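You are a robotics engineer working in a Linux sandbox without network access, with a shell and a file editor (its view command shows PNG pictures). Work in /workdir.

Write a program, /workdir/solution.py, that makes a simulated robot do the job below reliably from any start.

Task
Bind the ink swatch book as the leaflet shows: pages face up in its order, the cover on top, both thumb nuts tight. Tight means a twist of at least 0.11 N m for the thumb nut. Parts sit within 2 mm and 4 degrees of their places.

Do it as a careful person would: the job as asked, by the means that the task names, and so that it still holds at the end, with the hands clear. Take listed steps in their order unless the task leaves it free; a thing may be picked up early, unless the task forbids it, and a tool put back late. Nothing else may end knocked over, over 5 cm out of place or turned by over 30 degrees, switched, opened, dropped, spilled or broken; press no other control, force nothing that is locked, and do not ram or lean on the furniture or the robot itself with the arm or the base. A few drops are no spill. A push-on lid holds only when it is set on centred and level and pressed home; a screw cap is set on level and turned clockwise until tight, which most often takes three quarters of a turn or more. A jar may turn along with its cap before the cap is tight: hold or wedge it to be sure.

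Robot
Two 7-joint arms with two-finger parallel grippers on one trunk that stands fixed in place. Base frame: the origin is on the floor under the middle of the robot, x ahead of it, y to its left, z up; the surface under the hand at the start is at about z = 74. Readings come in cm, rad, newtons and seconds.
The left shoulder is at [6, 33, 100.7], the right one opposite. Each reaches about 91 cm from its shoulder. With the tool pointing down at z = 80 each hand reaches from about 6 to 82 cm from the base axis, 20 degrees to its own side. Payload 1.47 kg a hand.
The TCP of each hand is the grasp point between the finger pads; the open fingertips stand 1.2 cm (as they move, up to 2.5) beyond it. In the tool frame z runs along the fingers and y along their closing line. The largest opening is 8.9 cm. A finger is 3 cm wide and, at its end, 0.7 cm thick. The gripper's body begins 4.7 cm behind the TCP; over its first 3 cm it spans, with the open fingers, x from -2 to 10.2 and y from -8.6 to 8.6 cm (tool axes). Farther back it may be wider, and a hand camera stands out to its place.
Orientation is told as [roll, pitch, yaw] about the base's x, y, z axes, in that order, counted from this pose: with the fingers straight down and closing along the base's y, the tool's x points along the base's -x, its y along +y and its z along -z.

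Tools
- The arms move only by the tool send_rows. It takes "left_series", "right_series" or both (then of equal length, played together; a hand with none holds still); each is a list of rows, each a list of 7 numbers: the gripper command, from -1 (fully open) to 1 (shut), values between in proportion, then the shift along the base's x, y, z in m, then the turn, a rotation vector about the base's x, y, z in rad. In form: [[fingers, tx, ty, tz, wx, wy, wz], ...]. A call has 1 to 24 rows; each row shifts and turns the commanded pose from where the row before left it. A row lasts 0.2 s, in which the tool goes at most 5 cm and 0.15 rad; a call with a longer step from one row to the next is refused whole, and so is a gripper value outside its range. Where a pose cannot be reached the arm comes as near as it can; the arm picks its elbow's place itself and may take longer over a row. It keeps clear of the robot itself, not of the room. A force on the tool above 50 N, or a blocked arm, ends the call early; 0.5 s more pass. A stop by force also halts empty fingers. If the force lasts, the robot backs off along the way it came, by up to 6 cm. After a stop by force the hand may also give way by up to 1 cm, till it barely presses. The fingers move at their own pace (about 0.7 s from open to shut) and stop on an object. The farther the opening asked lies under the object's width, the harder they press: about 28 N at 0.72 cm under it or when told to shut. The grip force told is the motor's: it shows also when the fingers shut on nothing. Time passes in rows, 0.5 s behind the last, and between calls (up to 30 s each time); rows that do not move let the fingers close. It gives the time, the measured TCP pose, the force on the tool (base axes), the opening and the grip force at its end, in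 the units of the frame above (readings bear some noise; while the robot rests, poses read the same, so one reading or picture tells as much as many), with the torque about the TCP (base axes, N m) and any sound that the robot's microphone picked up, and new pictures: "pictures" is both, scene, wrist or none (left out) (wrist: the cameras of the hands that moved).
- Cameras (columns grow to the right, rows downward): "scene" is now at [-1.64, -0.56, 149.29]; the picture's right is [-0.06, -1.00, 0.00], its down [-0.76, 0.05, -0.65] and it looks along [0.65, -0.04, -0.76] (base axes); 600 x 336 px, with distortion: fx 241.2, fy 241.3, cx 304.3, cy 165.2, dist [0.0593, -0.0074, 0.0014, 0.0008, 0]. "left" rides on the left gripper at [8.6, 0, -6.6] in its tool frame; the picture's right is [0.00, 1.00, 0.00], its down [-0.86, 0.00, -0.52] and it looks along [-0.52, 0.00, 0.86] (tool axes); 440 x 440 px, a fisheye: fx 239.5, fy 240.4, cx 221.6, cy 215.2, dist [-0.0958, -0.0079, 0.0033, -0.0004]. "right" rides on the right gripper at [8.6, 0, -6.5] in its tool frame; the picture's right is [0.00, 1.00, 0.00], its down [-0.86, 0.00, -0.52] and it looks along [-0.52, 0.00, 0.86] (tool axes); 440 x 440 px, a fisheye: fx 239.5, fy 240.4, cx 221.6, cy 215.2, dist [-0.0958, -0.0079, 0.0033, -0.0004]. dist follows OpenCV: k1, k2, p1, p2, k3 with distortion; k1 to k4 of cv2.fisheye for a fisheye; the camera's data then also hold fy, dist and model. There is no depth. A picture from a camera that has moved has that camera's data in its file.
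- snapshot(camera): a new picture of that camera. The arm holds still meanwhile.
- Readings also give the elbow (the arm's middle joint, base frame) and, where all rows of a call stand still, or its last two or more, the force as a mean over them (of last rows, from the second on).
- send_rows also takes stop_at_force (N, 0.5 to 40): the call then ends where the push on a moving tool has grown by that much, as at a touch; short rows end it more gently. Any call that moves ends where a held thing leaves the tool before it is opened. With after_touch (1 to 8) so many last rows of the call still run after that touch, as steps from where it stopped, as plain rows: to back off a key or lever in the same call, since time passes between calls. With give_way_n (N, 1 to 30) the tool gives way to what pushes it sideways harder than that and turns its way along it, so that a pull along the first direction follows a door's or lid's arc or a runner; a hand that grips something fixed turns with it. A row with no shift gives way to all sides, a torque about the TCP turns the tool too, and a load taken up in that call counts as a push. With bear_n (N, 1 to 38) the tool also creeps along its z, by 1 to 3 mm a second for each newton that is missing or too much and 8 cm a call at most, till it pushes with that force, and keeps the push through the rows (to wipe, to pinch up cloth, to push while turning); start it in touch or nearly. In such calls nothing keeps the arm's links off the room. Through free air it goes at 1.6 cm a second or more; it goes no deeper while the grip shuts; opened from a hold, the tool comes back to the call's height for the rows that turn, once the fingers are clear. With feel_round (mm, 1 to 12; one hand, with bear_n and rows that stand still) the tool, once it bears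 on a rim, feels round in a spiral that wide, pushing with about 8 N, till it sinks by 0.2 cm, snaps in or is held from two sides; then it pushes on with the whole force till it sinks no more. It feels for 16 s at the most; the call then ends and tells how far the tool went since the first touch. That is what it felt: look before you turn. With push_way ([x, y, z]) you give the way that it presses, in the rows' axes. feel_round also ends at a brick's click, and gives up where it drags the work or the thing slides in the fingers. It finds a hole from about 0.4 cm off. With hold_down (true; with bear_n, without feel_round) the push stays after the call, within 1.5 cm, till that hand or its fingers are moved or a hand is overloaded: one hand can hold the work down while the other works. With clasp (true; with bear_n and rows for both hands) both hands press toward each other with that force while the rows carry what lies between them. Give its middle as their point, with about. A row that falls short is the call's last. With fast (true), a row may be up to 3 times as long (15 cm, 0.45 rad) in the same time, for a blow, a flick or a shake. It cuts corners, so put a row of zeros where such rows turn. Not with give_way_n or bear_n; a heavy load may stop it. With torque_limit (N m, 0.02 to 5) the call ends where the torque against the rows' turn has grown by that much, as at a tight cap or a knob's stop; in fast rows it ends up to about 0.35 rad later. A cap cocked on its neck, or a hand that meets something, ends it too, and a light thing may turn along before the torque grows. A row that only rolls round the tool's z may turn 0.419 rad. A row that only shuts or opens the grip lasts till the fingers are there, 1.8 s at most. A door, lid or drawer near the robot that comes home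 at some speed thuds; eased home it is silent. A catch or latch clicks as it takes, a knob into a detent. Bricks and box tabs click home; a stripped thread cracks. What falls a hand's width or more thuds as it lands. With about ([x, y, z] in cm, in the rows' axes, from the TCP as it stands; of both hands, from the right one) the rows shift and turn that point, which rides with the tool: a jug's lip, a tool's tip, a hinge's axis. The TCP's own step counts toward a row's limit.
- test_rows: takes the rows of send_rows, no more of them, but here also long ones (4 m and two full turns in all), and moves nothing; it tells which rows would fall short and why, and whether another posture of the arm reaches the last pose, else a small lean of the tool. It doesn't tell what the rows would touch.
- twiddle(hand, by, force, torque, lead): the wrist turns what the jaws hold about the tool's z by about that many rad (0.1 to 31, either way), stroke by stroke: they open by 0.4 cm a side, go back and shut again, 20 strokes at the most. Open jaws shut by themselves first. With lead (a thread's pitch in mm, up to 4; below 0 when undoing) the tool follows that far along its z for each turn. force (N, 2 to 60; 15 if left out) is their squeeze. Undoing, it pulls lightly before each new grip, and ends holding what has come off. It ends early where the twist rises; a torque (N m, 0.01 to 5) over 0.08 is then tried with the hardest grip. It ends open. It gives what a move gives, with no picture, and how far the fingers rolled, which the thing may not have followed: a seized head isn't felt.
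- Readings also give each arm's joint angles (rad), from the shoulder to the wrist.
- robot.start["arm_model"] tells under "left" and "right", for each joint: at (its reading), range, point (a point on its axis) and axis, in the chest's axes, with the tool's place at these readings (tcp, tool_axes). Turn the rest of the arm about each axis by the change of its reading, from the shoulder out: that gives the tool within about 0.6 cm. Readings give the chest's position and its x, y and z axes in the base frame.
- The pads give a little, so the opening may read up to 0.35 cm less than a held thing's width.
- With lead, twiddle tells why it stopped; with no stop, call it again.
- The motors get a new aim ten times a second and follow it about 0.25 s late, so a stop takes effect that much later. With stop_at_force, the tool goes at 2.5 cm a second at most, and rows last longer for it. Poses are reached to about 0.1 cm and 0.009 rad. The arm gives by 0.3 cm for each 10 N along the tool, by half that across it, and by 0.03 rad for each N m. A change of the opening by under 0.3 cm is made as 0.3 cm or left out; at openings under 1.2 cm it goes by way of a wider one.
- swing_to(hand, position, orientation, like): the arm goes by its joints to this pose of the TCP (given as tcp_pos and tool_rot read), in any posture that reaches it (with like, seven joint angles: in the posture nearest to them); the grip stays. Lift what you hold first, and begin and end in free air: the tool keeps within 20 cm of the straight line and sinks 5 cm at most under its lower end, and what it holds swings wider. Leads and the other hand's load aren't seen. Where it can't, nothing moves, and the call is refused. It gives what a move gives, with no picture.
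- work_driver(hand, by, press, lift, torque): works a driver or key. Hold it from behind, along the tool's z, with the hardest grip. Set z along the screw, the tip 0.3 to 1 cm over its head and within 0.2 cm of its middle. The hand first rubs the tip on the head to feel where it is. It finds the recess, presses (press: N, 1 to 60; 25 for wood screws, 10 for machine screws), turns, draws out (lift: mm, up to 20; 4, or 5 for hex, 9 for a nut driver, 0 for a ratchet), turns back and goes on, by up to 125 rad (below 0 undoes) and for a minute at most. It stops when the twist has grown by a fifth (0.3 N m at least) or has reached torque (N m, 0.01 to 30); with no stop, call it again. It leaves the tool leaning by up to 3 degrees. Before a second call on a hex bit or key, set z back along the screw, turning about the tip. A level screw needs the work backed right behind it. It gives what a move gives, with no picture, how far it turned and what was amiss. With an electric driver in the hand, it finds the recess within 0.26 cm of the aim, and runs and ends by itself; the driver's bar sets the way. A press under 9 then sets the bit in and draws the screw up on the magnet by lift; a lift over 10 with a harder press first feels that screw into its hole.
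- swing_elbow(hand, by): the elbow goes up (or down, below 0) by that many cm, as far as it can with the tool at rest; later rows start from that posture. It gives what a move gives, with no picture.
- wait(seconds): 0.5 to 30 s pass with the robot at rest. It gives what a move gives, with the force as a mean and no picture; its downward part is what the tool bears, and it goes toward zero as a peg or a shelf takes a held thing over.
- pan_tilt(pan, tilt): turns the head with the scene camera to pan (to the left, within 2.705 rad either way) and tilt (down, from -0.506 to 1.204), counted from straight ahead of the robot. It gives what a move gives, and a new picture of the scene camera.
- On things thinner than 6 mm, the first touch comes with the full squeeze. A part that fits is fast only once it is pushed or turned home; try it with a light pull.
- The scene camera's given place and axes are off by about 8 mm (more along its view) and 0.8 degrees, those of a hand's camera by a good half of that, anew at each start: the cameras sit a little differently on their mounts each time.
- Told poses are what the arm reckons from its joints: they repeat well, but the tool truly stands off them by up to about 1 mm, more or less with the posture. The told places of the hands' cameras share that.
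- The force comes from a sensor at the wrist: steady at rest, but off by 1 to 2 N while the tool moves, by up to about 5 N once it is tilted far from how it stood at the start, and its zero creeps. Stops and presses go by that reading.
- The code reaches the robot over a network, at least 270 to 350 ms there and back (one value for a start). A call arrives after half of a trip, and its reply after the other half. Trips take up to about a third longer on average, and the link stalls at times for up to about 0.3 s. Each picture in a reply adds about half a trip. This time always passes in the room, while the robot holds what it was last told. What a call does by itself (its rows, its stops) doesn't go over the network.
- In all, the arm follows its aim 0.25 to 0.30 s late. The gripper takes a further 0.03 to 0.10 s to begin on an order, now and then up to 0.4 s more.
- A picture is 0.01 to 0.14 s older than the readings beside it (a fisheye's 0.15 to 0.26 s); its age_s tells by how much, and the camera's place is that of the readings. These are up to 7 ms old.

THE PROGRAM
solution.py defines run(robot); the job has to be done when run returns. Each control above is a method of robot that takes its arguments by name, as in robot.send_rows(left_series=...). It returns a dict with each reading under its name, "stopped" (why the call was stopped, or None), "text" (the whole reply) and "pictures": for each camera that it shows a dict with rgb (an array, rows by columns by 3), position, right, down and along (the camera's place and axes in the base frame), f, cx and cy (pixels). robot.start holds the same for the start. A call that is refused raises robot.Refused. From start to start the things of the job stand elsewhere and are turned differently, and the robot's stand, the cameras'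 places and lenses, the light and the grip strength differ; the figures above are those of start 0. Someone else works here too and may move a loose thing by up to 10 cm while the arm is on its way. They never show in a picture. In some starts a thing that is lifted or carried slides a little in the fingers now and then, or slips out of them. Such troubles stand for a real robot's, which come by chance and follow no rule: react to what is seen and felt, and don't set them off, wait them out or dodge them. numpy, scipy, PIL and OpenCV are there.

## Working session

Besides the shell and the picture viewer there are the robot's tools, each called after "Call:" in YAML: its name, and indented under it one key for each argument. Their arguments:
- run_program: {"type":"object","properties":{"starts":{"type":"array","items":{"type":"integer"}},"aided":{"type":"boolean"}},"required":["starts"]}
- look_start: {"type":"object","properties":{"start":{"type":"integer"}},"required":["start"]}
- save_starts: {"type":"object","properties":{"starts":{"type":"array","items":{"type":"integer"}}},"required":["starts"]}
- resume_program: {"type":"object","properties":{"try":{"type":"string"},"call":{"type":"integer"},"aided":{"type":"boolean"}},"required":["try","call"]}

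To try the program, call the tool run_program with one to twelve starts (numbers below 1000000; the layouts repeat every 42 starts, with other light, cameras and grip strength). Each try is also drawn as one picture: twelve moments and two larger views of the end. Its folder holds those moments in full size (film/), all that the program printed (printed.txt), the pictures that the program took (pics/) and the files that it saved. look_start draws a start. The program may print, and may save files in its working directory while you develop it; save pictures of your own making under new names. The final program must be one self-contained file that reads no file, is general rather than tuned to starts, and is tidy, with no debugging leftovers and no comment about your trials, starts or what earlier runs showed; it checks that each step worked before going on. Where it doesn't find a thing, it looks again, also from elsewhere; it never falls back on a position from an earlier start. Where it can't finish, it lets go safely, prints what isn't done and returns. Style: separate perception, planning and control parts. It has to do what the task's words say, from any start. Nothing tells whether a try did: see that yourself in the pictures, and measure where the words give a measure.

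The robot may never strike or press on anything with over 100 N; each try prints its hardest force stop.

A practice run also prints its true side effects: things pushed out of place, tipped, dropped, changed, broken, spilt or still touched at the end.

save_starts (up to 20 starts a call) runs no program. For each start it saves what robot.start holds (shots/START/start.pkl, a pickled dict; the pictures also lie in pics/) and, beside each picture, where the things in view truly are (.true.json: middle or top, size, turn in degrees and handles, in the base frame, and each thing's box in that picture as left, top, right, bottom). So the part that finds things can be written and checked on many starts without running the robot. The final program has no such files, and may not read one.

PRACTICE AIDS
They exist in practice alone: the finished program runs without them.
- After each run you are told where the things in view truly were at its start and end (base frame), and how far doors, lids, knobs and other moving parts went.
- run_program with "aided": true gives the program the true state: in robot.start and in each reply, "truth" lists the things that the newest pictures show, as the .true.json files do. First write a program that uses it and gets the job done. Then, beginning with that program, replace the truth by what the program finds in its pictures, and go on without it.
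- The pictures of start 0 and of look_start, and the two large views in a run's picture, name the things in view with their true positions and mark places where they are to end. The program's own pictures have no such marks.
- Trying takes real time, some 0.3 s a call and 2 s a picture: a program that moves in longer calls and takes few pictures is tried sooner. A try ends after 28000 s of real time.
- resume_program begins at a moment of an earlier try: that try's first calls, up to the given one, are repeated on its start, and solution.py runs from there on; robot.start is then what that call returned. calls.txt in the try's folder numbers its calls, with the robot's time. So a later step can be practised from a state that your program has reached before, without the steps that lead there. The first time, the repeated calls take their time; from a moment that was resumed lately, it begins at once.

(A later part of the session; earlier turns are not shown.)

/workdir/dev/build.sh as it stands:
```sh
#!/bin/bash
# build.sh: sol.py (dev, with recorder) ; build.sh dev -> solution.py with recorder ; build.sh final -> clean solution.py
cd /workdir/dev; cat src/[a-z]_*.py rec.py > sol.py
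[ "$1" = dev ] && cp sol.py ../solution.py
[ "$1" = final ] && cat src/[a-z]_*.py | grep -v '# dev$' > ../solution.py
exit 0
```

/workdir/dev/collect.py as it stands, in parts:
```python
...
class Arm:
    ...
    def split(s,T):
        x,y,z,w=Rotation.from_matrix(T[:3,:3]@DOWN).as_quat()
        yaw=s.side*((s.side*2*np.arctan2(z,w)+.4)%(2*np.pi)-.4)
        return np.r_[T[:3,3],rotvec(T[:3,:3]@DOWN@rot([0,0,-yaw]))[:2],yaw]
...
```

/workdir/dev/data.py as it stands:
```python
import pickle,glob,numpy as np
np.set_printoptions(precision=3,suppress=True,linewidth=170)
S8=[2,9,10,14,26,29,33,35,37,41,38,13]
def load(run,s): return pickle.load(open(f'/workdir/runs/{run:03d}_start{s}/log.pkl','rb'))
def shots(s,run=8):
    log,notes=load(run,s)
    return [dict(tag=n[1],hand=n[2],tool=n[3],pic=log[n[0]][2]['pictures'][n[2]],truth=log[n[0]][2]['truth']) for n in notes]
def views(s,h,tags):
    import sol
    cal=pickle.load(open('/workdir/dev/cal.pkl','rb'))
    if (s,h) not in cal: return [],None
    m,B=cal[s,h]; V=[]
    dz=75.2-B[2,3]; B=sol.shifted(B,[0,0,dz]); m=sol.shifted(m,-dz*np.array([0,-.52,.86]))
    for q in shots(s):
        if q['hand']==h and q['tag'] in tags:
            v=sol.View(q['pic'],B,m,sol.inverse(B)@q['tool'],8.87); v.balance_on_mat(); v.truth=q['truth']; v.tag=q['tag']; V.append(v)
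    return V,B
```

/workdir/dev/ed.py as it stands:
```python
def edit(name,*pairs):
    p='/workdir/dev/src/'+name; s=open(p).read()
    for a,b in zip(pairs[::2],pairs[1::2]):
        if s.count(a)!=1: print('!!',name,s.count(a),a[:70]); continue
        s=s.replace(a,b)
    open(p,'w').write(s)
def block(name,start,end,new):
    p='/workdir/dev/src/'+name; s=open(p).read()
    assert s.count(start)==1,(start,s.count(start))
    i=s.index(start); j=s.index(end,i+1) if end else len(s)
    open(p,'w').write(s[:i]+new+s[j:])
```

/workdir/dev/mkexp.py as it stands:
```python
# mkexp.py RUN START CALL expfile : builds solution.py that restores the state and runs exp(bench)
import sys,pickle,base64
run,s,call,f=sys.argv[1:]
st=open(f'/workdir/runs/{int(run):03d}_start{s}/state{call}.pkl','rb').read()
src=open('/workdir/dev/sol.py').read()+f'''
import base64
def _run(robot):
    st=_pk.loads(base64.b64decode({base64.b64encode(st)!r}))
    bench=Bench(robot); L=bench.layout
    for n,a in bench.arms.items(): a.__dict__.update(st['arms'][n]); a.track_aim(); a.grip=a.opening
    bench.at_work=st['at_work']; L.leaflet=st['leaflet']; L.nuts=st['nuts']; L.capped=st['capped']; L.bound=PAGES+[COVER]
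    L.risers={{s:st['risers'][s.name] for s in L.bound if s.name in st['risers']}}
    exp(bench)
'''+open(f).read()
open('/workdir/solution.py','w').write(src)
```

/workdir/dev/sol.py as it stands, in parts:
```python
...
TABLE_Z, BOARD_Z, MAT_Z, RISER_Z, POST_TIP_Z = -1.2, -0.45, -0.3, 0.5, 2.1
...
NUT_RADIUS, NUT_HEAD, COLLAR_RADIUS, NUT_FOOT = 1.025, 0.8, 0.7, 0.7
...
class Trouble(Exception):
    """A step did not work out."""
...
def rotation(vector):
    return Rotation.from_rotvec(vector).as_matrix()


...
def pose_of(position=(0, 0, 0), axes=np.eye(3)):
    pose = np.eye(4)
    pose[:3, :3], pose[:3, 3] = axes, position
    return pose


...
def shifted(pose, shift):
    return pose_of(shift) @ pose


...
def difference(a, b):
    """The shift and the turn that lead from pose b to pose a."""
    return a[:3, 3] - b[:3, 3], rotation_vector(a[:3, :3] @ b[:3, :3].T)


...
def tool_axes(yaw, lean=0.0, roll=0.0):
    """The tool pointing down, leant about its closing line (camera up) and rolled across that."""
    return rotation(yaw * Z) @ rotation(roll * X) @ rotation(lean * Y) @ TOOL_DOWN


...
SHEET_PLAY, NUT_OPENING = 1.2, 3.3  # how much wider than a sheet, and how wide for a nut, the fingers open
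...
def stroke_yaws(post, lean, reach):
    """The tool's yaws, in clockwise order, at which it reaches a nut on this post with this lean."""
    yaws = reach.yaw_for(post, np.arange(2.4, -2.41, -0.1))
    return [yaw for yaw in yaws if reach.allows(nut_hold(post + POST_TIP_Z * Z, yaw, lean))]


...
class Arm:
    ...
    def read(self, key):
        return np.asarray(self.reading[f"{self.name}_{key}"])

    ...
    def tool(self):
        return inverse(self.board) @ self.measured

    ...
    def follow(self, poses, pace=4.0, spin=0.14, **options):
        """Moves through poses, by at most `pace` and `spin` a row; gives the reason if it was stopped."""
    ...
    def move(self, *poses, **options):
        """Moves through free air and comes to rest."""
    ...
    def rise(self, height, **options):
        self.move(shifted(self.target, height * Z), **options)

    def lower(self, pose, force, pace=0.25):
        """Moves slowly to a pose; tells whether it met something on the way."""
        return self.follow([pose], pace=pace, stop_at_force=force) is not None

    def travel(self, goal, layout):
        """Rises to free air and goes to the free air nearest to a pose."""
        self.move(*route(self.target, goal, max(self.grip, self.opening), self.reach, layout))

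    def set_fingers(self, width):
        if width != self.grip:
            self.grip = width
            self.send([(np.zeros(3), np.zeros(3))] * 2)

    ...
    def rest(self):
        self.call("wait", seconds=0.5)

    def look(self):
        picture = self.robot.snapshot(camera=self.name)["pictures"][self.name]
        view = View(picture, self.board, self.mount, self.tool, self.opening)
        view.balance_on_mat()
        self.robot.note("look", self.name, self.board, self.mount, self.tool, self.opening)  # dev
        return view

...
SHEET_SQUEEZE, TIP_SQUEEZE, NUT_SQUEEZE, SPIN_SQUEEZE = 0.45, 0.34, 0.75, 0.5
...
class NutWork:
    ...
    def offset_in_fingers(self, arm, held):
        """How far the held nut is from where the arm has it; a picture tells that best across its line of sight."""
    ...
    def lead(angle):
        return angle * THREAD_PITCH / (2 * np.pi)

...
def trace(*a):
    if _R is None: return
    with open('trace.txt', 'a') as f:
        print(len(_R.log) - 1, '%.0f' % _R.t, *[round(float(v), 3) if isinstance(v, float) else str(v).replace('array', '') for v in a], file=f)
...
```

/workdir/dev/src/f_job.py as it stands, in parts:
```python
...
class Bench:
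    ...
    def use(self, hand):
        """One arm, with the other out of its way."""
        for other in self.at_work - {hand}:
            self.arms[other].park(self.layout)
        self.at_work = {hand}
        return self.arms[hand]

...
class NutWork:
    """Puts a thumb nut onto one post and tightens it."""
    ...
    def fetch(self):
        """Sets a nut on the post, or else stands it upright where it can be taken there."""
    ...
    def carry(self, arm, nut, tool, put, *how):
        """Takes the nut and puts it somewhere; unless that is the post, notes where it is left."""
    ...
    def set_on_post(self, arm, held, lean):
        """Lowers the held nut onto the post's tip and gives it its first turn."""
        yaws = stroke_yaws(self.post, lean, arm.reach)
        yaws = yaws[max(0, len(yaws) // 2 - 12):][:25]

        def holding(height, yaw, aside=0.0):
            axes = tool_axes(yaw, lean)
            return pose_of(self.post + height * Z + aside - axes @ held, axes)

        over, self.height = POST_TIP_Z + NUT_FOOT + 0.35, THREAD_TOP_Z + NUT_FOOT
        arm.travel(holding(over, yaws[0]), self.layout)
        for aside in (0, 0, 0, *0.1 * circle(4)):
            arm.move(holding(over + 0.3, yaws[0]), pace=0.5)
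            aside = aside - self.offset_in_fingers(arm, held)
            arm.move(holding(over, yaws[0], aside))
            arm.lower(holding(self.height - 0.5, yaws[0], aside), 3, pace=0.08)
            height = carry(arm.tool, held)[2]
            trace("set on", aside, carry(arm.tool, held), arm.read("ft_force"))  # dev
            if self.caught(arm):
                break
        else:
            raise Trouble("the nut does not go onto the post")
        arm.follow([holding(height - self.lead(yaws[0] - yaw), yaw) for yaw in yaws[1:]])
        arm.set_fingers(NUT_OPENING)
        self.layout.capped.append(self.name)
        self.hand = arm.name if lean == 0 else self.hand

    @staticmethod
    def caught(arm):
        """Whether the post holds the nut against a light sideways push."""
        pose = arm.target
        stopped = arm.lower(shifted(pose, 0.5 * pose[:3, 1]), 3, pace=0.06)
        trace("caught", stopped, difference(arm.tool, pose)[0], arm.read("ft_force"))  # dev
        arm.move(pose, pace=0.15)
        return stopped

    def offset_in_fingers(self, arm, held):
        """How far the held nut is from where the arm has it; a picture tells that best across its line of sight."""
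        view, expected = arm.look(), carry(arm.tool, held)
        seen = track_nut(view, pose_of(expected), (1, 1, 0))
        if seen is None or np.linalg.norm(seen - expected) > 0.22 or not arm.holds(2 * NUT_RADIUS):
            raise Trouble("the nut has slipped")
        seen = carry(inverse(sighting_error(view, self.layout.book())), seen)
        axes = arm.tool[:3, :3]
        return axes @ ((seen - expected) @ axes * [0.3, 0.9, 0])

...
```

```bash
cd /workdir/dev; cat > t13.py <<'E'
import sys,glob,re
from data import *
for d in sorted(x for a in sys.argv[1:] for x in glob.glob('/workdir/runs/%03d_*'%int(a))):
    s=int(d.split('start')[1]); run=int(d.split('/')[-1][:3])
    T=[l for l in open(d+'/trace.txt') if 'set on' in l]
    T=[(int(l.split()[0]),[float(v) for v in re.findall(r'\[(.*?)\]',l)[1].split()]) for l in T]
    T=[t for t in T if t[1][2]>2.47]
    if not T: continue
    log,notes=load(run,s)
    for c,p in T:
        print('==',run,s,c,p)
        h=[k for k in log[c][1] if 'series' in k][0][:-7]
        print('    ',log[c][2]['stopped'])
        for i in range(c-1,c+5):
            n,kw,o=log[i]; tr=o.get('truth') or []
            if n!='send_rows': continue
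            tcp=o[h+'_tcp_pos']
            print('  ',i,len(kw[h+'_series']),tcp,o[h+'_ft_force'],[(t['name'][:1],t['centre'],t['tilt']) for t in tr if t['name']=='binding plate' or 'cover' in t['name'] or (t['name']=='thumb nut')])
E
python3 t13.py 14 16 17 19 21
```

```text
== 14 58 314 [1.714, -4.626, 2.757]
     stopped in row 10 (right hand): the force on the tool changed by as much as was asked; the commanded pose now lies on the row's line, as far along as the tool got
   313 2 [65.15, -9.14, 80.49] [-0.3, 0.0, -0.2] [('s', [64.8, -4.5, 76.3], 0), ('t', [65.2, -9.1, 78.3], 2), ('t', [65.0, 0.1, 76.9], 0), ('b', [63.5, -4.5, 76.1], 0)]
   314 16 [65.18, -9.13, 80.04] [-0.3, -0.1, 0.5] [('s', [64.8, -4.5, 76.3], 0), ('t', [65.2, -9.1, 77.9], 2), ('t', [65.0, 0.1, 76.9], 0), ('b', [63.5, -4.5, 76.1], 0)]
   315 3 [64.97, -8.99, 80.7] [-0.4, 0.0, -0.4] [('s', [64.8, -4.5, 76.3], 0), ('t', [65.0, -9.0, 78.5], 1), ('t', [65.0, 0.1, 76.9], 0), ('b', [63.5, -4.5, 76.1], 0)]
   317 2 [64.98, -8.97, 80.35] [-0.4, 0.3, -0.1] [('s', [64.8, -4.5, 76.3], 0), ('t', [65.0, -9.0, 78.2], 1), ('t', [65.0, 0.1, 76.9], 0), ('b', [63.5, -4.5, 76.1], 0)]
   318 16 [65.0, -9.02, 79.91] [-0.5, -0.6, 0.3] [('s', [64.8, -4.5, 76.3], 0), ('t', [65.0, -9.0, 77.7], 2), ('t', [65.0, 0.1, 76.9], 0), ('b', [63.5, -4.5, 76.1], 0)]
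== 14 58 318 [1.529, -4.521, 2.627]
     stopped in row 10 (right hand): the force on the tool changed by as much as was asked; the commanded pose now lies on the row's line, as far along as the tool got
   317 2 [64.98, -8.97, 80.35] [-0.4, 0.3, -0.1] [('s', [64.8, -4.5, 76.3], 0), ('t', [65.0, -9.0, 78.2], 1), ('t', [65.0, 0.1, 76.9], 0), ('b', [63.5, -4.5, 76.1], 0)]
   318 16 [65.0, -9.02, 79.91] [-0.5, -0.6, 0.3] [('s', [64.8, -4.5, 76.3], 0), ('t', [65.0, -9.0, 77.7], 2), ('t', [65.0, 0.1, 76.9], 0), ('b', [63.5, -4.5, 76.1], 0)]
   319 3 [64.88, -9.07, 80.72] [-0.2, 0.3, 0.0] [('s', [64.8, -4.5, 76.3], 0), ('t', [64.9, -9.1, 78.5], 1), ('t', [65.0, 0.1, 76.9], 0), ('b', [63.5, -4.5, 76.1], 0)]
   321 2 [64.9, -9.07, 80.45] [-0.2, 0.1, -0.3] [('s', [64.8, -4.5, 76.3], 0), ('t', [64.9, -9.1, 78.3], 1), ('t', [65.0, 0.1, 76.9], 0), ('b', [63.5, -4.5, 76.1], 0)]
   322 16 [64.96, -9.08, 79.52] [0.3, -0.1, 0.8] [('s', [64.7, -4.5, 76.3], 0), ('t', [65.0, -9.1, 77.4], 0), ('t', [65.0, 0.1, 76.9], 0), ('b', [63.4, -4.5, 76.1], 0)]
== 16 102 280 [1.59, -4.589, 2.718]
     stopped in row 9 (right hand): the force on the tool changed by as much as was asked; the commanded pose now lies on the row's line, as far along as the tool got
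   279 2 [64.98, -8.92, 80.69] [0.5, 0.2, 0.1] [('s', [64.7, -4.5, 76.2], 0), ('t', [65.0, -9.1, 78.2], 0), ('t', [65.0, 0.1, 76.9], 0), ('b', [63.4, -4.5, 76.1], 0)]
   280 16 [64.98, -8.93, 80.3] [0.5, 0.0, 0.1] [('s', [64.7, -4.5, 76.2], 0), ('t', [65.0, -9.1, 77.8], 0), ('t', [65.0, 0.1, 76.9], 0), ('b', [63.4, -4.5, 76.1], 0)]
   281 3 [64.89, -8.96, 81.05] [0.5, 0.0, 0.0] [('s', [64.7, -4.5, 76.2], 0), ('t', [64.9, -9.1, 78.5], 1), ('t', [65.0, 0.1, 76.9], 0), ('b', [63.4, -4.5, 76.1], 0)]
   283 2 [64.89, -8.97, 80.68] [0.3, 0.2, 0.3] [('s', [64.7, -4.5, 76.2], 0), ('t', [64.9, -9.1, 78.2], 1), ('t', [65.0, 0.1, 76.9], 0), ('b', [63.4, -4.5, 76.1], 0)]
   284 16 [64.93, -8.96, 79.93] [0.5, -0.1, 0.7] [('s', [64.8, -4.5, 76.2], 0), ('t', [65.0, -9.1, 77.4], 0), ('t', [65.0, 0.1, 76.9], 0), ('b', [63.4, -4.5, 76.1], 0)]
== 16 88 290 [1.533, -4.642, 2.693]
     stopped in row 9 (right hand): the force on the tool changed by as much as was asked; the commanded pose now lies on the row's line, as far along as the tool got
   289 2 [70.07, -4.06, 80.61] [0.1, 0.1, 0.2] [('s', [69.7, 0.5, 76.3], 0), ('t', [70.0, 5.1, 76.9], 0), ('t', [70.1, -4.1, 78.3], 1), ('b', [68.4, 0.5, 76.1], 0)]
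   290 16 [70.02, -4.05, 80.11] [-0.8, -0.2, 0.8] [('s', [69.7, 0.5, 76.3], 0), ('t', [70.0, 5.1, 76.9], 0), ('t', [70.0, -4.1, 77.8], 1), ('b', [68.4, 0.5, 76.1], 0)]
   291 3 [70.06, -3.93, 80.91] [0.1, 0.0, 0.3] [('s', [69.7, 0.5, 76.3], 0), ('t', [70.0, 5.1, 76.9], 0), ('t', [70.1, -4.0, 78.6], 1), ('b', [68.4, 0.5, 76.1], 0)]
   293 2 [70.07, -4.03, 80.58] [0.0, -0.1, 0.2] [('s', [69.7, 0.5, 76.3], 0), ('t', [70.0, 5.1, 76.9], 0), ('t', [70.1, -4.1, 78.2], 1), ('b', [68.4, 0.5, 76.1], 0)]
   294 16 [70.02, -4.02, 80.12] [-0.5, 0.1, 0.6] [('s', [69.7, 0.5, 76.3], 0), ('t', [70.0, 5.1, 76.9], 0), ('t', [70.0, -4.1, 77.8], 1), ('b', [68.4, 0.5, 76.1], 0)]
== 16 88 294 [1.534, -4.631, 2.703]
     stopped in row 9 (right hand): the force on the tool changed by as much as was asked; the commanded pose now lies on the row's line, as far along as the tool got
   293 2 [70.07, -4.03, 80.58] [0.0, -0.1, 0.2] [('s', [69.7, 0.5, 76.3], 0), ('t', [70.0, 5.1, 76.9], 0), ('t', [70.1, -4.1, 78.2], 1), ('b', [68.4, 0.5, 76.1], 0)]
   294 16 [70.02, -4.02, 80.12] [-0.5, 0.1, 0.6] [('s', [69.7, 0.5, 76.3], 0), ('t', [70.0, 5.1, 76.9], 0), ('t', [70.0, -4.1, 77.8], 1), ('b', [68.4, 0.5, 76.1], 0)]
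   295 3 [70.03, -3.94, 80.83] [0.0, 0.1, 0.4] [('s', [69.7, 0.5, 76.3], 0), ('t', [70.0, 5.1, 76.9], 0), ('t', [70.0, -4.0, 78.5], 1), ('b', [68.4, 0.5, 76.1], 0)]
   297 2 [70.01, -4.07, 80.55] [0.3, -0.1, 0.1] [('s', [69.7, 0.5, 76.3], 0), ('t', [70.0, 5.1, 76.9], 0), ('t', [70.0, -4.1, 78.2], 1), ('b', [68.4, 0.5, 76.1], 0)]
   298 16 [70.06, -4.05, 79.71] [0.7, 0.4, 0.9] [('s', [69.8, 0.5, 76.3], 0), ('t', [70.0, 5.1, 76.9], 0), ('t', [70.0, -4.1, 77.4], 0), ('b', [68.5, 0.5, 76.1], 0)]
== 17 109 196 [1.56, 4.6, 2.628]
     stopped in row 11 (left hand): the force on the tool changed by as much as was asked; the commanded pose now lies on the row's line, as far along as the tool got
   195 2 [69.74, -0.04, 80.75] [-0.2, 0.3, -0.1] [('s', [69.8, -4.5, 76.3], 0), ('t', [55.4, -9.4, 75.4], 0), ('t', [69.9, 0.1, 78.0], 1), ('b', [68.4, -4.5, 76.1], 0)]
   196 16 [69.75, -0.01, 80.21] [-0.3, 0.5, 0.2] [('s', [69.8, -4.5, 76.3], 0), ('t', [55.4, -9.4, 75.4], 0), ('t', [70.0, 0.1, 77.4], 0), ('b', [68.4, -4.5, 76.1], 0)]
   197 3 [69.75, -0.09, 80.98] [-0.2, 0.3, -0.8] [('s', [69.8, -4.5, 77.0], 1), ('t', [55.4, -9.4, 75.4], 0), ('t', [69.9, 0.1, 78.2], 1), ('b', [68.4, -4.5, 76.8], 1)]
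   199 5 [60.33, -0.45, 81.18] [0.1, 0.2, -1.0] [('s', [60.4, -4.8, 77.2], 1), ('t', [55.2, -9.4, 75.5], 0), ('t', [60.5, -0.3, 78.4], 1), ('b', [59.0, -4.9, 77.0], 1)]
   200 14 [60.46, -0.44, 80.21] [-0.2, 0.4, 0.2] [('s', [60.5, -4.9, 76.3], 0), ('t', [55.2, -9.4, 75.4], 0), ('t', [60.6, -0.3, 77.4], 0), ('b', [59.1, -4.9, 76.1], 0)]
== 17 115 276 [1.614, -4.626, 2.62]
     stopped in row 10 (right hand): the force on the tool changed by as much as was asked; the commanded pose now lies on the row's line, as far along as the tool got
   275 2 [70.03, -4.18, 80.35] [-0.2, 0.4, -0.2] [('s', [69.8, 0.5, 76.2], 0), ('t', [70.0, -4.2, 78.2], 1), ('t', [70.0, 5.0, 76.9], 0), ('b', [68.4, 0.5, 76.1], 0)]
   276 16 [70.02, -4.14, 79.82] [-0.3, 0.5, -1.6] [('s', [69.8, 0.5, 76.5], 0), ('t', [70.0, -4.2, 77.7], 0), ('t', [70.0, 5.0, 77.2], 0), ('b', [68.5, 0.4, 76.4], 0)]
   277 3 [69.93, -4.11, 80.63] [-0.2, 0.1, -1.5] [('s', [69.7, 0.5, 77.3], 0), ('t', [69.9, -4.1, 78.5], 0), ('t', [69.9, 5.1, 78.0], 0), ('b', [68.4, 0.5, 77.2], 0)]
   279 2 [70.02, -4.1, 80.37] [-0.3, 0.2, -1.4] [('s', [69.8, 0.5, 77.1], 1), ('t', [70.0, -4.1, 78.2], 0), ('t', [70.0, 5.1, 77.7], 1), ('b', [68.4, 0.5, 76.9], 1)]
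   280 16 [70.02, -4.12, 79.51] [0.3, 0.4, 0.4] [('s', [69.8, 0.5, 76.3], 0), ('t', [70.0, -4.1, 77.4], 0), ('t', [70.0, 5.1, 76.9], 0), ('b', [68.4, 0.4, 76.1], 0)]
== 19 117 337 [1.487, -4.669, 2.558]
     stopped in row 11 (left hand): the force on the tool changed by as much as was asked; the commanded pose now lies on the row's line, as far along as the tool got
   336 2 [64.97, -4.27, 80.6] [0.1, 0.0, -0.4] [('s', [64.8, 0.5, 76.2], 0), ('t', [65.0, 5.1, 76.9], 0), ('t', [65.0, -4.2, 78.3], 1), ('b', [63.5, 0.5, 76.1], 0)]
   337 16 [64.97, -4.24, 79.98] [0.0, -0.2, -1.7] [('s', [64.8, 0.4, 76.5], 1), ('t', [65.0, 5.0, 77.1], 1), ('t', [65.0, -4.2, 77.7], 1), ('b', [63.4, 0.4, 76.3], 1)]
   338 9 [65.16, -4.52, 80.06] [-0.9, 0.2, -1.0] [('s', [64.9, 0.1, 76.5], 3), ('t', [65.1, 4.7, 77.0], 3), ('t', [65.2, -4.5, 77.8], 3), ('b', [63.6, 0.1, 76.4], 3)]
   339 4 [65.07, -4.2, 80.02] [-0.4, -0.8, -0.6] [('s', [64.9, 0.4, 76.5], 2), ('t', [65.1, 5.0, 77.0], 2), ('t', [65.1, -4.2, 77.7], 2), ('b', [63.5, 0.4, 76.3], 2)]
   340 24 [65.11, -4.16, 79.91] [-0.2, -0.2, -1.1] [('s', [64.9, 0.5, 76.4], 2), ('t', [65.1, 5.1, 77.0], 2), ('t', [65.1, -4.1, 77.6], 2), ('b', [63.5, 0.5, 76.3], 2)]
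   341 2 [65.12, -4.16, 79.91] [0.0, -0.2, -0.5] [('s', [64.9, 0.5, 76.3], 0), ('t', [65.1, 5.0, 76.9], 0), ('t', [65.1, -4.2, 77.4], 0), ('b', [63.5, 0.4, 76.1], 0)]
== 19 121 339 [1.592, -4.589, 2.621]
     stopped in row 11 (left hand): the force on the tool changed by as much as was asked; the commanded pose now lies on the row's line, as far along as the tool got
   338 2 [70.06, 6.1, 80.34] [0.2, 0.1, -0.5] [('s', [69.8, 10.5, 76.3], 0), ('t', [70.0, 15.1, 76.9], 0), ('t', [70.0, 5.9, 78.3], 1), ('b', [68.4, 10.5, 76.1], 0)]
   339 16 [70.05, 6.12, 79.81] [0.1, 0.1, -0.3] [('s', [69.8, 10.5, 76.3], 0), ('t', [70.0, 15.1, 76.9], 0), ('t', [70.0, 5.9, 77.7], 1), ('b', [68.5, 10.5, 76.1], 0)]
   340 9 [70.17, 6.0, 79.89] [-0.8, 0.5, -0.1] [('s', [69.9, 10.5, 76.2], 0), ('t', [70.1, 15.1, 76.9], 0), ('t', [70.2, 5.8, 77.8], 1), ('b', [68.5, 10.5, 76.1], 0)]
   341 3 [70.03, 6.12, 79.78] [0.1, 0.2, -0.5] [('s', [69.9, 10.5, 76.2], 0), ('t', [70.1, 15.1, 76.9], 0), ('t', [70.0, 5.9, 77.7], 1), ('b', [68.5, 10.5, 76.1], 0)]
   342 24 [69.99, 6.03, 79.71] [0.0, 0.1, -0.6] [('s', [69.8, 10.5, 76.2], 0), ('t', [70.0, 15.1, 76.9], 0), ('t', [70.0, 6.0, 77.7], 1), ('b', [68.5, 10.5, 76.1], 0)]
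   343 2 [69.99, 6.02, 79.73] [0.1, 0.3, -0.3] [('s', [69.8, 10.5, 76.2], 0), ('t', [70.0, 15.1, 76.9], 0), ('t', [70.0, 5.9, 77.4], 0), ('b', [68.5, 10.5, 76.1], 0)]
== 19 122 313 [1.578, -4.576, 2.71]
     stopped in row 9 (left hand): the force on the tool changed by as much as was asked; the commanded pose now lies on the row's line, as far along as the tool got
   312 2 [64.88, 0.8, 80.49] [-0.5, 0.4, -0.3] [('s', [64.7, 5.5, 76.3], 0), ('t', [65.0, 10.1, 76.9], 0), ('t', [65.0, 0.9, 78.2], 1), ('b', [63.4, 5.5, 76.1], 0)]
   313 16 [64.89, 0.81, 80.08] [-0.1, 0.4, -0.8] [('s', [64.8, 5.5, 76.3], 0), ('t', [65.0, 10.1, 76.9], 0), ('t', [65.0, 0.9, 77.8], 1), ('b', [63.5, 5.5, 76.1], 0)]
   314 9 [65.04, 0.69, 80.14] [-0.3, 1.0, -0.7] [('s', [64.8, 5.4, 76.3], 0), ('t', [65.0, 10.1, 76.9], 0), ('t', [65.1, 0.8, 77.8], 1), ('b', [63.5, 5.5, 76.1], 0)]
   315 3 [64.86, 0.71, 80.03] [0.3, 0.7, -0.8] [('s', [64.8, 5.4, 76.3], 0), ('t', [65.0, 10.1, 76.9], 0), ('t', [64.9, 0.8, 77.7], 1), ('b', [63.5, 5.5, 76.1], 0)]
   316 24 [64.93, 0.98, 80.03] [-0.4, 0.5, -1.0] [('s', [64.7, 5.4, 76.3], 0), ('t', [65.0, 10.1, 76.9], 0), ('t', [64.9, 0.9, 77.7], 1), ('b', [63.4, 5.5, 76.1], 0)]
   317 2 [64.93, 0.96, 80.04] [-0.6, 0.3, -0.7] [('s', [64.7, 5.4, 76.3], 0), ('t', [65.0, 10.1, 76.9], 0), ('t', [65.0, 0.9, 77.4], 0), ('b', [63.4, 5.5, 76.1], 0)]
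== 19 124 386 [1.508, -4.594, 2.562]
     stopped in row 10 (left hand): the force on the tool changed by as much as was asked; the commanded pose now lies on the row's line, as far along as the tool got
   385 2 [65.0, -4.17, 80.62] [0.0, 0.1, 0.1] [('s', [64.7, 0.5, 76.3], 0), ('t', [65.0, -4.1, 78.3], 1), ('t', [65.0, 5.1, 76.9], 0), ('b', [63.4, 0.5, 76.1], 0)]
   386 16 [64.98, -4.18, 79.97] [-0.3, -0.3, -0.1] [('s', [64.7, 0.5, 76.3], 0), ('t', [65.0, -4.1, 77.7], 1), ('t', [65.0, 5.1, 76.9], 0), ('b', [63.4, 0.5, 76.1], 0)]
   387 9 [65.17, -4.31, 80.14] [0.1, -0.1, 0.4] [('s', [64.8, 0.5, 76.3], 0), ('t', [65.2, -4.3, 77.8], 0), ('t', [65.0, 5.1, 76.9], 0), ('b', [63.5, 0.5, 76.1], 0)]
   388 3 [65.15, -4.35, 80.13] [0.9, -0.9, 2.8] [('s', [64.8, 0.5, 76.3], 0), ('t', [65.2, -4.3, 77.8], 1), ('t', [65.0, 5.1, 76.9], 0), ('b', [63.5, 0.5, 76.1], 0)]
   389 24 [65.01, -4.16, 79.78] [-0.7, 2.3, -0.4] [('s', [64.8, 0.5, 76.4], 0), ('t', [65.0, -4.1, 77.5], 0), ('t', [65.0, 5.1, 77.0], 0), ('b', [63.5, 0.5, 76.2], 0)]
   390 2 [65.0, -4.17, 79.86] [0.2, -0.2, 0.1] [('s', [64.8, 0.5, 76.3], 0), ('t', [65.0, -4.1, 77.4], 0), ('t', [65.0, 5.1, 76.9], 0), ('b', [63.5, 0.5, 76.1], 0)]
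== 21 142 311 [1.565, -4.568, 2.571]
     stopped in row 11 (right hand): the force on the tool changed by as much as was asked; the commanded pose now lies on the row's line, as far along as the tool got
   310 2 [65.0, -9.06, 80.53] [-0.3, 0.2, 0.1] [('s', [64.8, -4.4, 76.2], 0), ('t', [65.0, -9.1, 78.3], 1), ('t', [65.0, 0.1, 76.9], 0), ('b', [63.5, -4.5, 76.1], 0)]
   311 16 [65.01, -9.06, 79.98] [-0.4, 0.3, 0.1] [('s', [64.8, -4.4, 76.3], 0), ('t', [65.0, -9.1, 77.7], 1), ('t', [65.1, 0.1, 76.9], 0), ('b', [63.5, -4.5, 76.1], 0)]
   312 9 [65.52, -9.09, 80.07] [-1.7, 0.3, 0.7] [('s', [65.0, -4.4, 76.5], 10), ('t', [65.5, -9.1, 77.8], 1), ('t', [65.4, 0.1, 77.1], 10), ('b', [63.7, -4.5, 76.6], 10)]
   313 5 [65.1, -9.06, 80.01] [-0.1, 0.2, 0.0] [('s', [64.8, -4.4, 76.3], 0), ('t', [65.1, -9.1, 77.8], 1), ('t', [65.1, 0.1, 76.9], 0), ('b', [63.5, -4.5, 76.1], 0)]
   314 3 [65.01, -9.05, 80.85] [-0.2, 0.2, 0.0] [('s', [64.8, -4.4, 76.3], 0), ('t', [65.0, -9.0, 78.6], 1), ('t', [65.1, 0.1, 76.9], 0), ('b', [63.5, -4.5, 76.1], 0)]
== 21 143 293 [1.641, -4.588, 2.681]
     stopped in row 8 (right hand): the force on the tool changed by as much as was asked; the commanded pose now lies on the row's line, as far along as the tool got
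   292 2 [69.96, -4.11, 80.49] [0.0, 0.0, -0.2] [('s', [69.8, 0.5, 76.2], 0), ('t', [70.0, 5.1, 76.9], 0), ('t', [70.0, -4.1, 78.2], 0), ('b', [68.5, 0.5, 76.1], 0)]
   293 16 [70.01, -4.05, 80.01] [-0.3, 0.2, -0.4] [('s', [69.8, 0.5, 76.2], 0), ('t', [70.0, 5.1, 76.9], 0), ('t', [70.0, -4.1, 77.7], 0), ('b', [68.5, 0.5, 76.1], 0)]
   294 9 [70.23, -4.06, 80.11] [-1.6, 0.1, 0.7] [('s', [69.8, 0.5, 76.3], 1), ('t', [70.1, 5.1, 76.9], 1), ('t', [70.2, -4.1, 77.8], 0), ('b', [68.5, 0.5, 76.1], 1)]
   295 3 [70.05, -4.07, 80.01] [-0.3, 0.1, -1.2] [('s', [69.8, 0.5, 76.4], 2), ('t', [70.1, 5.1, 77.0], 2), ('t', [70.1, -4.1, 77.7], 2), ('b', [68.5, 0.4, 76.3], 2)]
   296 24 [69.93, -4.03, 79.97] [0.0, 2.6, -0.8] [('s', [70.5, 0.6, 76.7], 2), ('t', [71.5, 5.0, 77.5], 2), ('t', [69.9, -4.0, 77.7], 2), ('b', [69.2, 0.8, 76.6], 2)]
   297 2 [69.95, -4.07, 79.95] [0.0, 0.0, 0.3] [('s', [70.4, 0.7, 76.5], 0), ('t', [71.4, 5.1, 77.2], 0), ('t', [69.9, -4.0, 77.7], 0), ('b', [69.1, 0.8, 76.4], 0)]
== 21 145 353 [1.543, -4.626, 2.651]
     stopped in row 10 (left hand): the force on the tool changed by as much as was asked; the commanded pose now lies on the row's line, as far along as the tool got
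   352 2 [65.13, -3.91, 80.42] [0.0, 0.0, -0.3] [('s', [64.7, 0.4, 76.3], 0), ('t', [65.1, -4.1, 78.3], 0), ('t', [65.0, 5.1, 76.9], 0), ('b', [63.5, 0.5, 76.1], 0)]
   353 16 [65.12, -3.95, 79.94] [-0.6, -0.2, 0.3] [('s', [64.7, 0.4, 76.3], 0), ('t', [65.0, -4.1, 77.8], 0), ('t', [65.1, 5.1, 76.9], 0), ('b', [63.5, 0.5, 76.1], 0)]
   354 9 [65.45, -4.25, 80.02] [0.2, 0.1, 1.7] [('s', [64.8, 0.4, 76.2], 0), ('t', [65.3, -4.4, 77.8], 1), ('t', [65.1, 5.1, 76.9], 0), ('b', [63.5, 0.5, 76.1], 0)]
   355 5 [65.07, -3.86, 79.95] [-0.1, 0.0, -1.6] [('s', [64.7, 0.5, 76.6], 1), ('t', [65.0, -4.0, 77.8], 1), ('t', [65.0, 5.2, 77.2], 1), ('b', [63.4, 0.6, 76.4], 1)]
   356 3 [65.18, -3.88, 80.84] [-0.2, 0.1, -1.4] [('s', [64.8, 0.5, 77.5], 1), ('t', [65.1, -4.0, 78.7], 1), ('t', [65.0, 5.2, 78.1], 1), ('b', [63.5, 0.6, 77.3], 1)]
== 21 145 359 [1.621, -4.634, 2.58]
     stopped in row 12 (left hand): the force on the tool changed by as much as was asked; the commanded pose now lies on the row's line, as far along as the tool got
   358 2 [65.14, -3.93, 80.46] [-0.2, 0.1, -1.6] [('s', [64.8, 0.5, 77.1], 1), ('t', [65.1, -4.1, 78.3], 0), ('t', [65.1, 5.1, 77.7], 1), ('b', [63.5, 0.5, 76.9], 1)]
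   359 16 [65.2, -3.97, 79.87] [-0.1, 0.0, 0.4] [('s', [64.8, 0.4, 76.5], 0), ('t', [65.1, -4.1, 77.7], 0), ('t', [65.1, 5.1, 77.2], 0), ('b', [63.6, 0.5, 76.4], 0)]
   360 9 [65.28, -4.0, 79.83] [0.3, 0.7, -0.2] [('s', [64.9, 0.4, 76.5], 0), ('t', [65.2, -4.2, 77.7], 0), ('t', [65.2, 5.0, 77.2], 0), ('b', [63.7, 0.4, 76.4], 0)]
   361 2 [65.17, -4.03, 79.87] [0.1, 0.6, -0.1] [('s', [64.8, 0.4, 76.5], 0), ('t', [65.1, -4.2, 77.7], 0), ('t', [65.1, 5.0, 77.2], 0), ('b', [63.5, 0.4, 76.4], 0)]
   362 24 [65.02, -4.09, 79.79] [0.0, 0.2, -0.2] [('s', [64.9, 0.4, 76.5], 1), ('t', [65.0, -4.2, 77.7], 1), ('t', [65.3, 5.0, 77.2], 1), ('b', [63.6, 0.5, 76.4], 1)]
   363 2 [65.02, -4.09, 79.8] [0.1, 0.0, -0.1] [('s', [64.8, 0.5, 76.5], 3), ('t', [64.9, -4.1, 77.6], 3), ('t', [65.1, 5.1, 77.1], 3), ('b', [63.5, 0.5, 76.2], 3)]
```

```bash
cd /workdir/dev; cp -r src old/src4; python3 - <<'E'
from ed import *
edit('f_job.py','''            arm.lower(holding(self.height - 0.5, yaws[0], aside), 3, pace=0.08)
            height = carry(arm.tool, held)[2]
            trace("set on", aside, carry(arm.tool, held), arm.read("ft_force"))  # dev
            if self.caught(arm):
                break
        else:
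            raise Trouble("the nut does not go onto the post")
''','''            if self.sink(arm, holding(self.height, yaws[0], aside)):
                break
        else:
            raise Trouble("the nut does not go onto the post")
        height = carry(arm.tool, held)[2]
        trace("set on", aside, carry(arm.tool, held), arm.read("ft_force"))  # dev
''')
block('f_job.py','''    @staticmethod
    def caught(arm):''','''    def offset_in_fingers''','''    def sink(self, arm, on_thread):
        """Lowers the held nut to the thread, anew where it snags; tells whether it is on the post."""
        caught = False
        for force in (3, 4, 5, 6):
            arm.lower(shifted(on_thread, -0.5 * Z), force, pace=0.08)
            trace("sink", force, difference(arm.tool, on_thread)[0])  # dev
            if arm.tool[2, 3] < on_thread[2, 3] + 0.04:
                return True
            caught = caught or force == 4 and self.caught(arm)
        return caught

    def caught(self, arm):
        """Whether the post holds the nut against a light push along the spine."""
        pose = arm.target
        stopped = arm.lower(shifted(pose, 0.5 * np.sign(self.post[1]) * Y), 3, pace=0.06)
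        trace("caught", stopped, difference(arm.tool, pose)[0], arm.read("ft_force"))  # dev
        arm.move(pose, pace=0.15)
        return stopped

''')
E
./build.sh; sed -n 272,292p ../runs/021_start143/calls.txt | cut -c1-100
cat > exp1.py <<'E'
ASIDES = [np.array(a) for a in [(0, 0, 0)]]
_off = NutWork.offset_in_fingers
def off(self, arm, held):
    return _off(self, arm, held) - (ASIDES.pop(0) if ASIDES else 0)
NutWork.offset_in_fingers = off
def exp(bench):
    L = bench.layout; L.capped = ['left']; L.nuts = [n for n in L.nuts if n[1] < 0]; bench.at_work = {'left'}
    w = NutWork(bench, 'right'); w.fetch()
    a = bench.use(w.hand); a.rise(2); a.look()
E
python3 mkexp.py 21 143 181 exp1.py
```

```text
272 541.0 s send_rows
273 541.3 s snapshot
274 545.5 s send_rows
275 551.2 s send_rows
276 552.5 s send_rows
277 552.9 s snapshot
278 557.4 s send_rows
279 557.8 s snapshot
280 562.3 s send_rows
281 562.7 s snapshot
282 566.4 s send_rows
283 568.1 s send_rows
284 569.4 s send_rows
285 569.7 s snapshot
286 572.7 s send_rows
287 574.9 s send_rows
288 576.6 s send_rows
289 578.7 s send_rows
290 580.0 s send_rows
291 580.4 s snapshot
292 581.9 s send_rows
```

Call:
resume_program:
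  try: "021_start143"
  call: 273
  aided: true

```text
start 143: the program ran to its end; ended at 596 s after 25 calls; force stops 0; side effects: none; picture: runs/022_start143/film.png
truly, at the start (base frame, cm): green swatch page middle [72.1, -17.5, 75.8], turned -90.0 degrees; gold swatch page middle [56.9, -17.5, 75.8], turned -90.0 degrees; red swatch page middle [72.7, 18.5, 75.8], turned -90.0 degrees; blue swatch page middle [65.0, -17.5, 75.8], turned -90.0 degrees; swatch book cover middle [65.3, 18.5, 75.8], turned -90.0 degrees; thumb nut middle [56.1, 19.3, 75.4], turned -91.0 degrees; thumb nut middle [57.2, -4.6, 75.4], turned 89.0 degrees; binding board middle [66.5, 0.5, 74.8], turned -90.0 degrees; binding plate middle [68.4, 0.5, 76.1], turned -90.0 degrees
truly, at the end (base frame, cm): green swatch page middle [68.5, 0.6, 75.3], turned -90.0 degrees; gold swatch page middle [68.8, 0.6, 75.5], turned -90.0 degrees; red swatch page middle [69.1, 0.6, 75.8], turned -90.0 degrees; blue swatch page middle [69.5, 0.6, 76.0], turned -90.0 degrees; swatch book cover middle [69.7, 0.6, 76.3], turned -90.0 degrees; thumb nut middle [69.9, 5.2, 76.9], turned -156.0 degrees; thumb nut middle [69.9, -4.0, 77.4], turned -75.0 degrees; binding plate middle [68.4, 0.6, 76.1], turned -90.0 degrees; binding board middle [66.5, 0.5, 74.8], turned -90.0 degrees; swatch book leaflet middle [94.0, 3.5, 87.3], turned -90.0 degrees
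```

```bash
cd /workdir/dev; grep -v stopped ../runs/022_start143/trace.txt | cut -c1-150
cat > exp1.py <<'E'
def show(arm, tag):
    trace(tag, [(t['name'][:1], t['centre'], t['yaw'], t['tilt']) for t in arm.reading['truth'] if t['name'] in ('binding plate', 'thumb nut')])
def put(self, arm, held, lean):
    yaws = stroke_yaws(self.post, lean, arm.reach)
    yaw0 = yaws[len(yaws) // 2]
    def holding(height, yaw, aside=0.0):
        axes = tool_axes(yaw, lean)
        return pose_of(self.post + height * Z + aside - axes @ held, axes)
    over = POST_TIP_Z + NUT_FOOT + 0.35
    rng = np.random.default_rng(1)
    arm.travel(holding(over, yaw0), self.layout)
    for k in range(24):
        arm.move(holding(over + 0.3, yaw0), pace=0.5)
        a = rng.uniform(0, 6.28); extra = rng.uniform(0.08, 0.26) * np.array([np.cos(a), np.sin(a), 0])
        aside = extra - self.offset_in_fingers(arm, held)
        arm.move(holding(over, yaw0, aside))
        ok = self.sink(arm, holding(self.height, yaw0, aside))
        show(arm, 'RESULT %d %s %s' % (k, extra, ok))
        if ok:
            h = carry(arm.tool, held)[2]
            arm.move(*[holding(h + 0.05 * t, yaw0 + t) for t in np.arange(0.1, 1.6, 0.1)])
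        arm.move(shifted(arm.target, 0.2 * Z), pace=0.1); arm.rest()
        arm.move(shifted(arm.target, 0.7 * Z), pace=0.2)
        show(arm, '  lifted')
        if [t for t in arm.reading['truth'] if t['name'] == 'binding plate'][0]['centre'][2] > 76.3: raise SystemExit
    raise SystemExit
NutWork.set_on_post = put
def exp(bench):
    L = bench.layout; L.capped = ['left']; L.nuts = [n for n in L.nuts if n[1] < 0]; bench.at_work = {'left'}
    w = NutWork(bench, 'right'); w.fetch()
E
python3 mkexp.py 21 143 181 exp1.py
```

```text
9 564 nut [-11.246  -5.103   0.492] [0.049 0.032 0.998]
13 570 track_nut [ 0.063 -0.047  0.   ] 0.054 0.93066734
15 576 take right 2.05 2.08 24.3 [ 0.2  0.2 -0.1]
19 581 track_nut [-0.029 -0.019  0.   ] 0.113 0.98740274
21 587 sink 3 [ 0.015 -0.027 -0.088]
21 587 set on [ 0.049 -0.003  0.   ] [ 1.611 -4.625  2.312] [0.9 0.4 0.8]
```

Call:
resume_program:
  try: "021_start143"
  call: 273
  aided: true

```text
start 143: the program ran to its end; ended at 650 s after 53 calls; force stops 0; side effects: book nut1 is still touched; picture: runs/023_start143/film.png
truly, at the start (base frame, cm): green swatch page middle [72.1, -17.5, 75.8], turned -90.0 degrees; gold swatch page middle [56.9, -17.5, 75.8], turned -90.0 degrees; red swatch page middle [72.7, 18.5, 75.8], turned -90.0 degrees; blue swatch page middle [65.0, -17.5, 75.8], turned -90.0 degrees; swatch book cover middle [65.3, 18.5, 75.8], turned -90.0 degrees; thumb nut middle [56.1, 19.3, 75.4], turned -91.0 degrees; thumb nut middle [57.2, -4.6, 75.4], turned 89.0 degrees; binding board middle [66.5, 0.5, 74.8], turned -90.0 degrees; binding plate middle [68.4, 0.5, 76.1], turned -90.0 degrees
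truly, at the end (base frame, cm): green swatch page middle [68.5, 0.4, 75.8], turned -90.0 degrees; gold swatch page middle [68.8, 0.4, 76.1], turned -89.0 degrees; red swatch page middle [69.1, 0.5, 76.3], turned -90.0 degrees; blue swatch page middle [69.5, 0.5, 76.6], turned -90.0 degrees; swatch book cover middle [69.7, 0.5, 76.8], turned -90.0 degrees; thumb nut middle [69.9, 5.1, 77.2], turned -155.0 degrees; thumb nut middle [69.9, -4.1, 78.2], turned -3.0 degrees; binding plate middle [68.4, 0.4, 76.6], turned -90.0 degrees; binding board middle [66.5, 0.5, 74.8], turned -90.0 degrees; swatch book leaflet middle [94.0, 3.5, 87.3], turned -90.0 degrees
EXC
```

```bash
cd /workdir/dev; grep -v "stopped\|track_nut" ../runs/023_start143/trace.txt | cut -c1-190
```

```text
9 564 nut [-11.242  -5.113   0.503] [0.039 0.031 0.999]
15 577 take right 2.05 2.08 24.4 [-0.2  0.1 -0.1]
21 588 sink 3 [ 0.018 -0.054  0.352]
22 590 sink 4 [ 0.028 -0.054  0.352]
23 593 caught False [ 0.009 -0.49  -0.01 ] [ 0.   0.2 -0.2]
25 597 sink 5 [-0.002 -0.084  0.342]
26 599 sink 6 [ 0.038 -0.054  0.341]
26 599 RESULT 0 [-0.25  -0.018  0.   ] False [('t', [70.0, 5.1, 76.9], -156.0, 0), ('t', [69.8, -4.2, 77.8], -7.0, 1), ('b', [68.5, 0.5, 76.1], -90.0, 0)]
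29 604   lifted [('t', [70.0, 5.1, 76.9], -156.0, 0), ('t', [69.7, -4.2, 78.7], -7.0, 1), ('b', [68.5, 0.5, 76.1], -90.0, 0)]
33 610 sink 3 [-0.036  0.005  0.341]
34 612 sink 4 [-0.046  0.035  0.341]
35 614 caught False [ 0.009 -0.55   0.01 ] [ 0.1  0.6 -0.2]
37 618 sink 5 [-0.016 -0.015  0.351]
38 620 sink 6 [ 0.014 -0.035  0.331]
38 620 RESULT 1 [0.155 0.197 0.   ] False [('t', [70.0, 5.1, 76.9], -156.0, 0), ('t', [70.1, -3.9, 77.8], -7.0, 0), ('b', [68.5, 0.5, 76.1], -90.0, 0)]
41 625   lifted [('t', [70.0, 5.1, 76.9], -156.0, 0), ('t', [70.1, -3.9, 78.8], -7.0, 0), ('b', [68.5, 0.5, 76.1], -90.0, 0)]
45 631 sink 3 [-0.008 -0.038  0.321]
46 633 sink 4 [ 0.002 -0.038  0.321]
47 636 caught False [ 0.05 -0.54  0.03] [-0.1  0.1 -0.4]
49 641 sink 5 [ 0.042 -0.088 -0.109]
49 641 RESULT 2 [-0.059  0.145  0.   ] True [('t', [70.0, 5.2, 76.9], -156.0, 0), ('t', [70.0, -4.0, 77.4], -7.0, 0), ('b', [68.4, 0.6, 76.1], -90.0, 0)]
53 650   lifted [('t', [69.9, 5.1, 77.2], -155.0, 4), ('t', [69.9, -4.1, 78.2], -3.0, 4), ('b', [68.4, 0.4, 76.6], -90.0, 4)]
53 650 
    w = NutWork(bench, 'right'); w.fetch()
                                 ~~~~~~~^^
  File "solution.py", line 1477, in fetch
    return self.carry(self.bench.use(hand), nut, tool, self.set_on_post, lean)
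           ~~~~~~~~~~^^^^^^^^^^^^^^^^^^^^^^^^^^^^^^^^^^^^^^^^^^^^^^^^^^^^^^^^^
  File "solution.py", line 1490, in carry
    put(arm, self.pick(arm, nut, tool), *how)
    ~~~^^^^^^^^^^^^^^^^^^^^^^^^^^^^^^^^^^^^^^
  File "solution.py", line 1742, in put
    if [t for t in arm.reading['truth'] if t['name'] == 'binding plate'][0]['centre'][2] > 76.3: raise SystemExit
                                                                                                 ^^^^^^^^^^^^^^^^
SystemExit
```

```bash
cd /workdir/dev; cat > exp1.py <<'E'
def show(arm, tag):
    trace(tag, [(t['name'][:1], t['centre'], t['yaw'], t['tilt']) for t in arm.reading['truth'] if t['name'] in ('binding plate', 'thumb nut')])
def exp(bench):
    L = bench.layout; L.capped = ['left']; L.nuts = []
    arm = min(bench.arms.values(), key=lambda a: a.opening); arm.grip = 2 * NUT_RADIUS - NUT_SQUEEZE
    w = NutWork(bench, 'right')
    ok = w.sink(arm, shifted(arm.target, (2.4 - H0) * Z)); show(arm, 'RESULT %s' % ok)
    P = arm.target
    arm.follow([pose_of(P[:3, 3] - w.lead(t) * Z, rotation(-t * Z) @ P[:3, :3]) for t in np.arange(0.1, 2.41, 0.1)]); show(arm, 'turned')
    arm.set_fingers(NUT_OPENING); arm.rise(3); show(arm, 'open')
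E
(echo "H0=2.681"; cat exp1.py) > exp2.py; python3 mkexp.py 21 143 181 exp2.py; ls ../runs/021_start145/state* ../runs/019_start117/state*
```

```text
../runs/019_start117/state171.pkl
../runs/021_start145/state202.pkl
```

Call:
resume_program:
  try: "021_start143"
  call: 293
  aided: true

```text
start 143: the program ran to its end; ended at 596 s after 4 calls; force stops 0; side effects: none; picture: runs/024_start143/film.png
truly, at the start (base frame, cm): green swatch page middle [72.1, -17.5, 75.8], turned -90.0 degrees; gold swatch page middle [56.9, -17.5, 75.8], turned -90.0 degrees; red swatch page middle [72.7, 18.5, 75.8], turned -90.0 degrees; blue swatch page middle [65.0, -17.5, 75.8], turned -90.0 degrees; swatch book cover middle [65.3, 18.5, 75.8], turned -90.0 degrees; thumb nut middle [56.1, 19.3, 75.4], turned -91.0 degrees; thumb nut middle [57.2, -4.6, 75.4], turned 89.0 degrees; binding board middle [66.5, 0.5, 74.8], turned -90.0 degrees; binding plate middle [68.4, 0.5, 76.1], turned -90.0 degrees
truly, at the end (base frame, cm): green swatch page middle [68.5, 0.5, 75.3], turned -91.0 degrees; gold swatch page middle [68.9, 0.5, 75.5], turned -90.0 degrees; red swatch page middle [69.1, 0.5, 75.8], turned -90.0 degrees; blue swatch page middle [69.5, 0.5, 76.0], turned -90.0 degrees; swatch book cover middle [69.7, 0.6, 76.2], turned -90.0 degrees; thumb nut middle [70.0, 5.1, 76.9], turned -156.0 degrees; thumb nut middle [70.0, -4.1, 77.4], turned -76.0 degrees; binding plate middle [68.4, 0.5, 76.1], turned -90.0 degrees; binding board middle [66.5, 0.5, 74.8], turned -90.0 degrees; swatch book leaflet middle [94.0, 3.5, 87.3], turned -90.0 degrees
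```

```bash
cd /workdir/dev; grep -v "stopped\|track_nut" ../runs/024_start143/trace.txt | cut -c1-190; (echo "H0=2.651"; cat exp1.py) > exp2.py; python3 mkexp.py 21 145 $(ls ../runs/021_start145/ | grep state | tr -dc 0-9) exp2.py
```

```text
1 587 sink 3 [ 0.03  -0.01  -0.049]
1 587 RESULT True [('t', [70.1, 5.1, 76.9], -156.0, 0), ('t', [70.1, -4.1, 77.4], 62.0, 0), ('b', [68.5, 0.5, 76.1], -90.0, 0)]
2 593 turned [('t', [70.0, 5.1, 76.9], -156.0, 0), ('t', [70.0, -4.1, 77.4], -76.0, 0), ('b', [68.4, 0.5, 76.1], -90.0, 0)]
4 596 open [('t', [70.0, 5.1, 76.9], -156.0, 0), ('t', [70.0, -4.1, 77.4], -76.0, 0), ('b', [68.4, 0.5, 76.1], -90.0, 0)]
```

Call:
resume_program:
  try: "021_start145"
  call: 353
  aided: true

```text
start 145: the program ran to its end; ended at 724 s after 5 calls; force stops 0; side effects: none; picture: runs/025_start145/film.png
truly, at the start (base frame, cm): green swatch page middle [67.1, -17.5, 75.8], turned -90.0 degrees; gold swatch page middle [51.9, -17.5, 75.8], turned -90.0 degrees; red swatch page middle [67.7, 18.5, 75.8], turned -90.0 degrees; blue swatch page middle [60.0, -17.5, 75.8], turned -90.0 degrees; swatch book cover middle [60.3, 18.5, 75.8], turned -90.0 degrees; thumb nut middle [55.7, 6.0, 75.4], turned -60.0 degrees; thumb nut middle [45.9, 7.7, 74.5], turned -98.0 degrees
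truly, at the end (base frame, cm): green swatch page middle [63.6, 0.6, 75.3], turned -90.0 degrees; gold swatch page middle [63.9, 0.6, 75.5], turned -90.0 degrees; red swatch page middle [64.2, 0.6, 75.8], turned -90.0 degrees; blue swatch page middle [64.5, 0.6, 76.0], turned -90.0 degrees; swatch book cover middle [64.8, 0.5, 76.3], turned -90.0 degrees; thumb nut middle [65.1, -4.0, 77.4], turned 140.0 degrees; thumb nut middle [65.1, 5.2, 76.9], turned -152.0 degrees; binding plate middle [63.5, 0.6, 76.1], turned -90.0 degrees; binding board middle [61.5, 0.5, 74.8], turned -90.0 degrees; swatch book leaflet middle [88.6, -5.6, 87.3], turned -92.0 degrees
```

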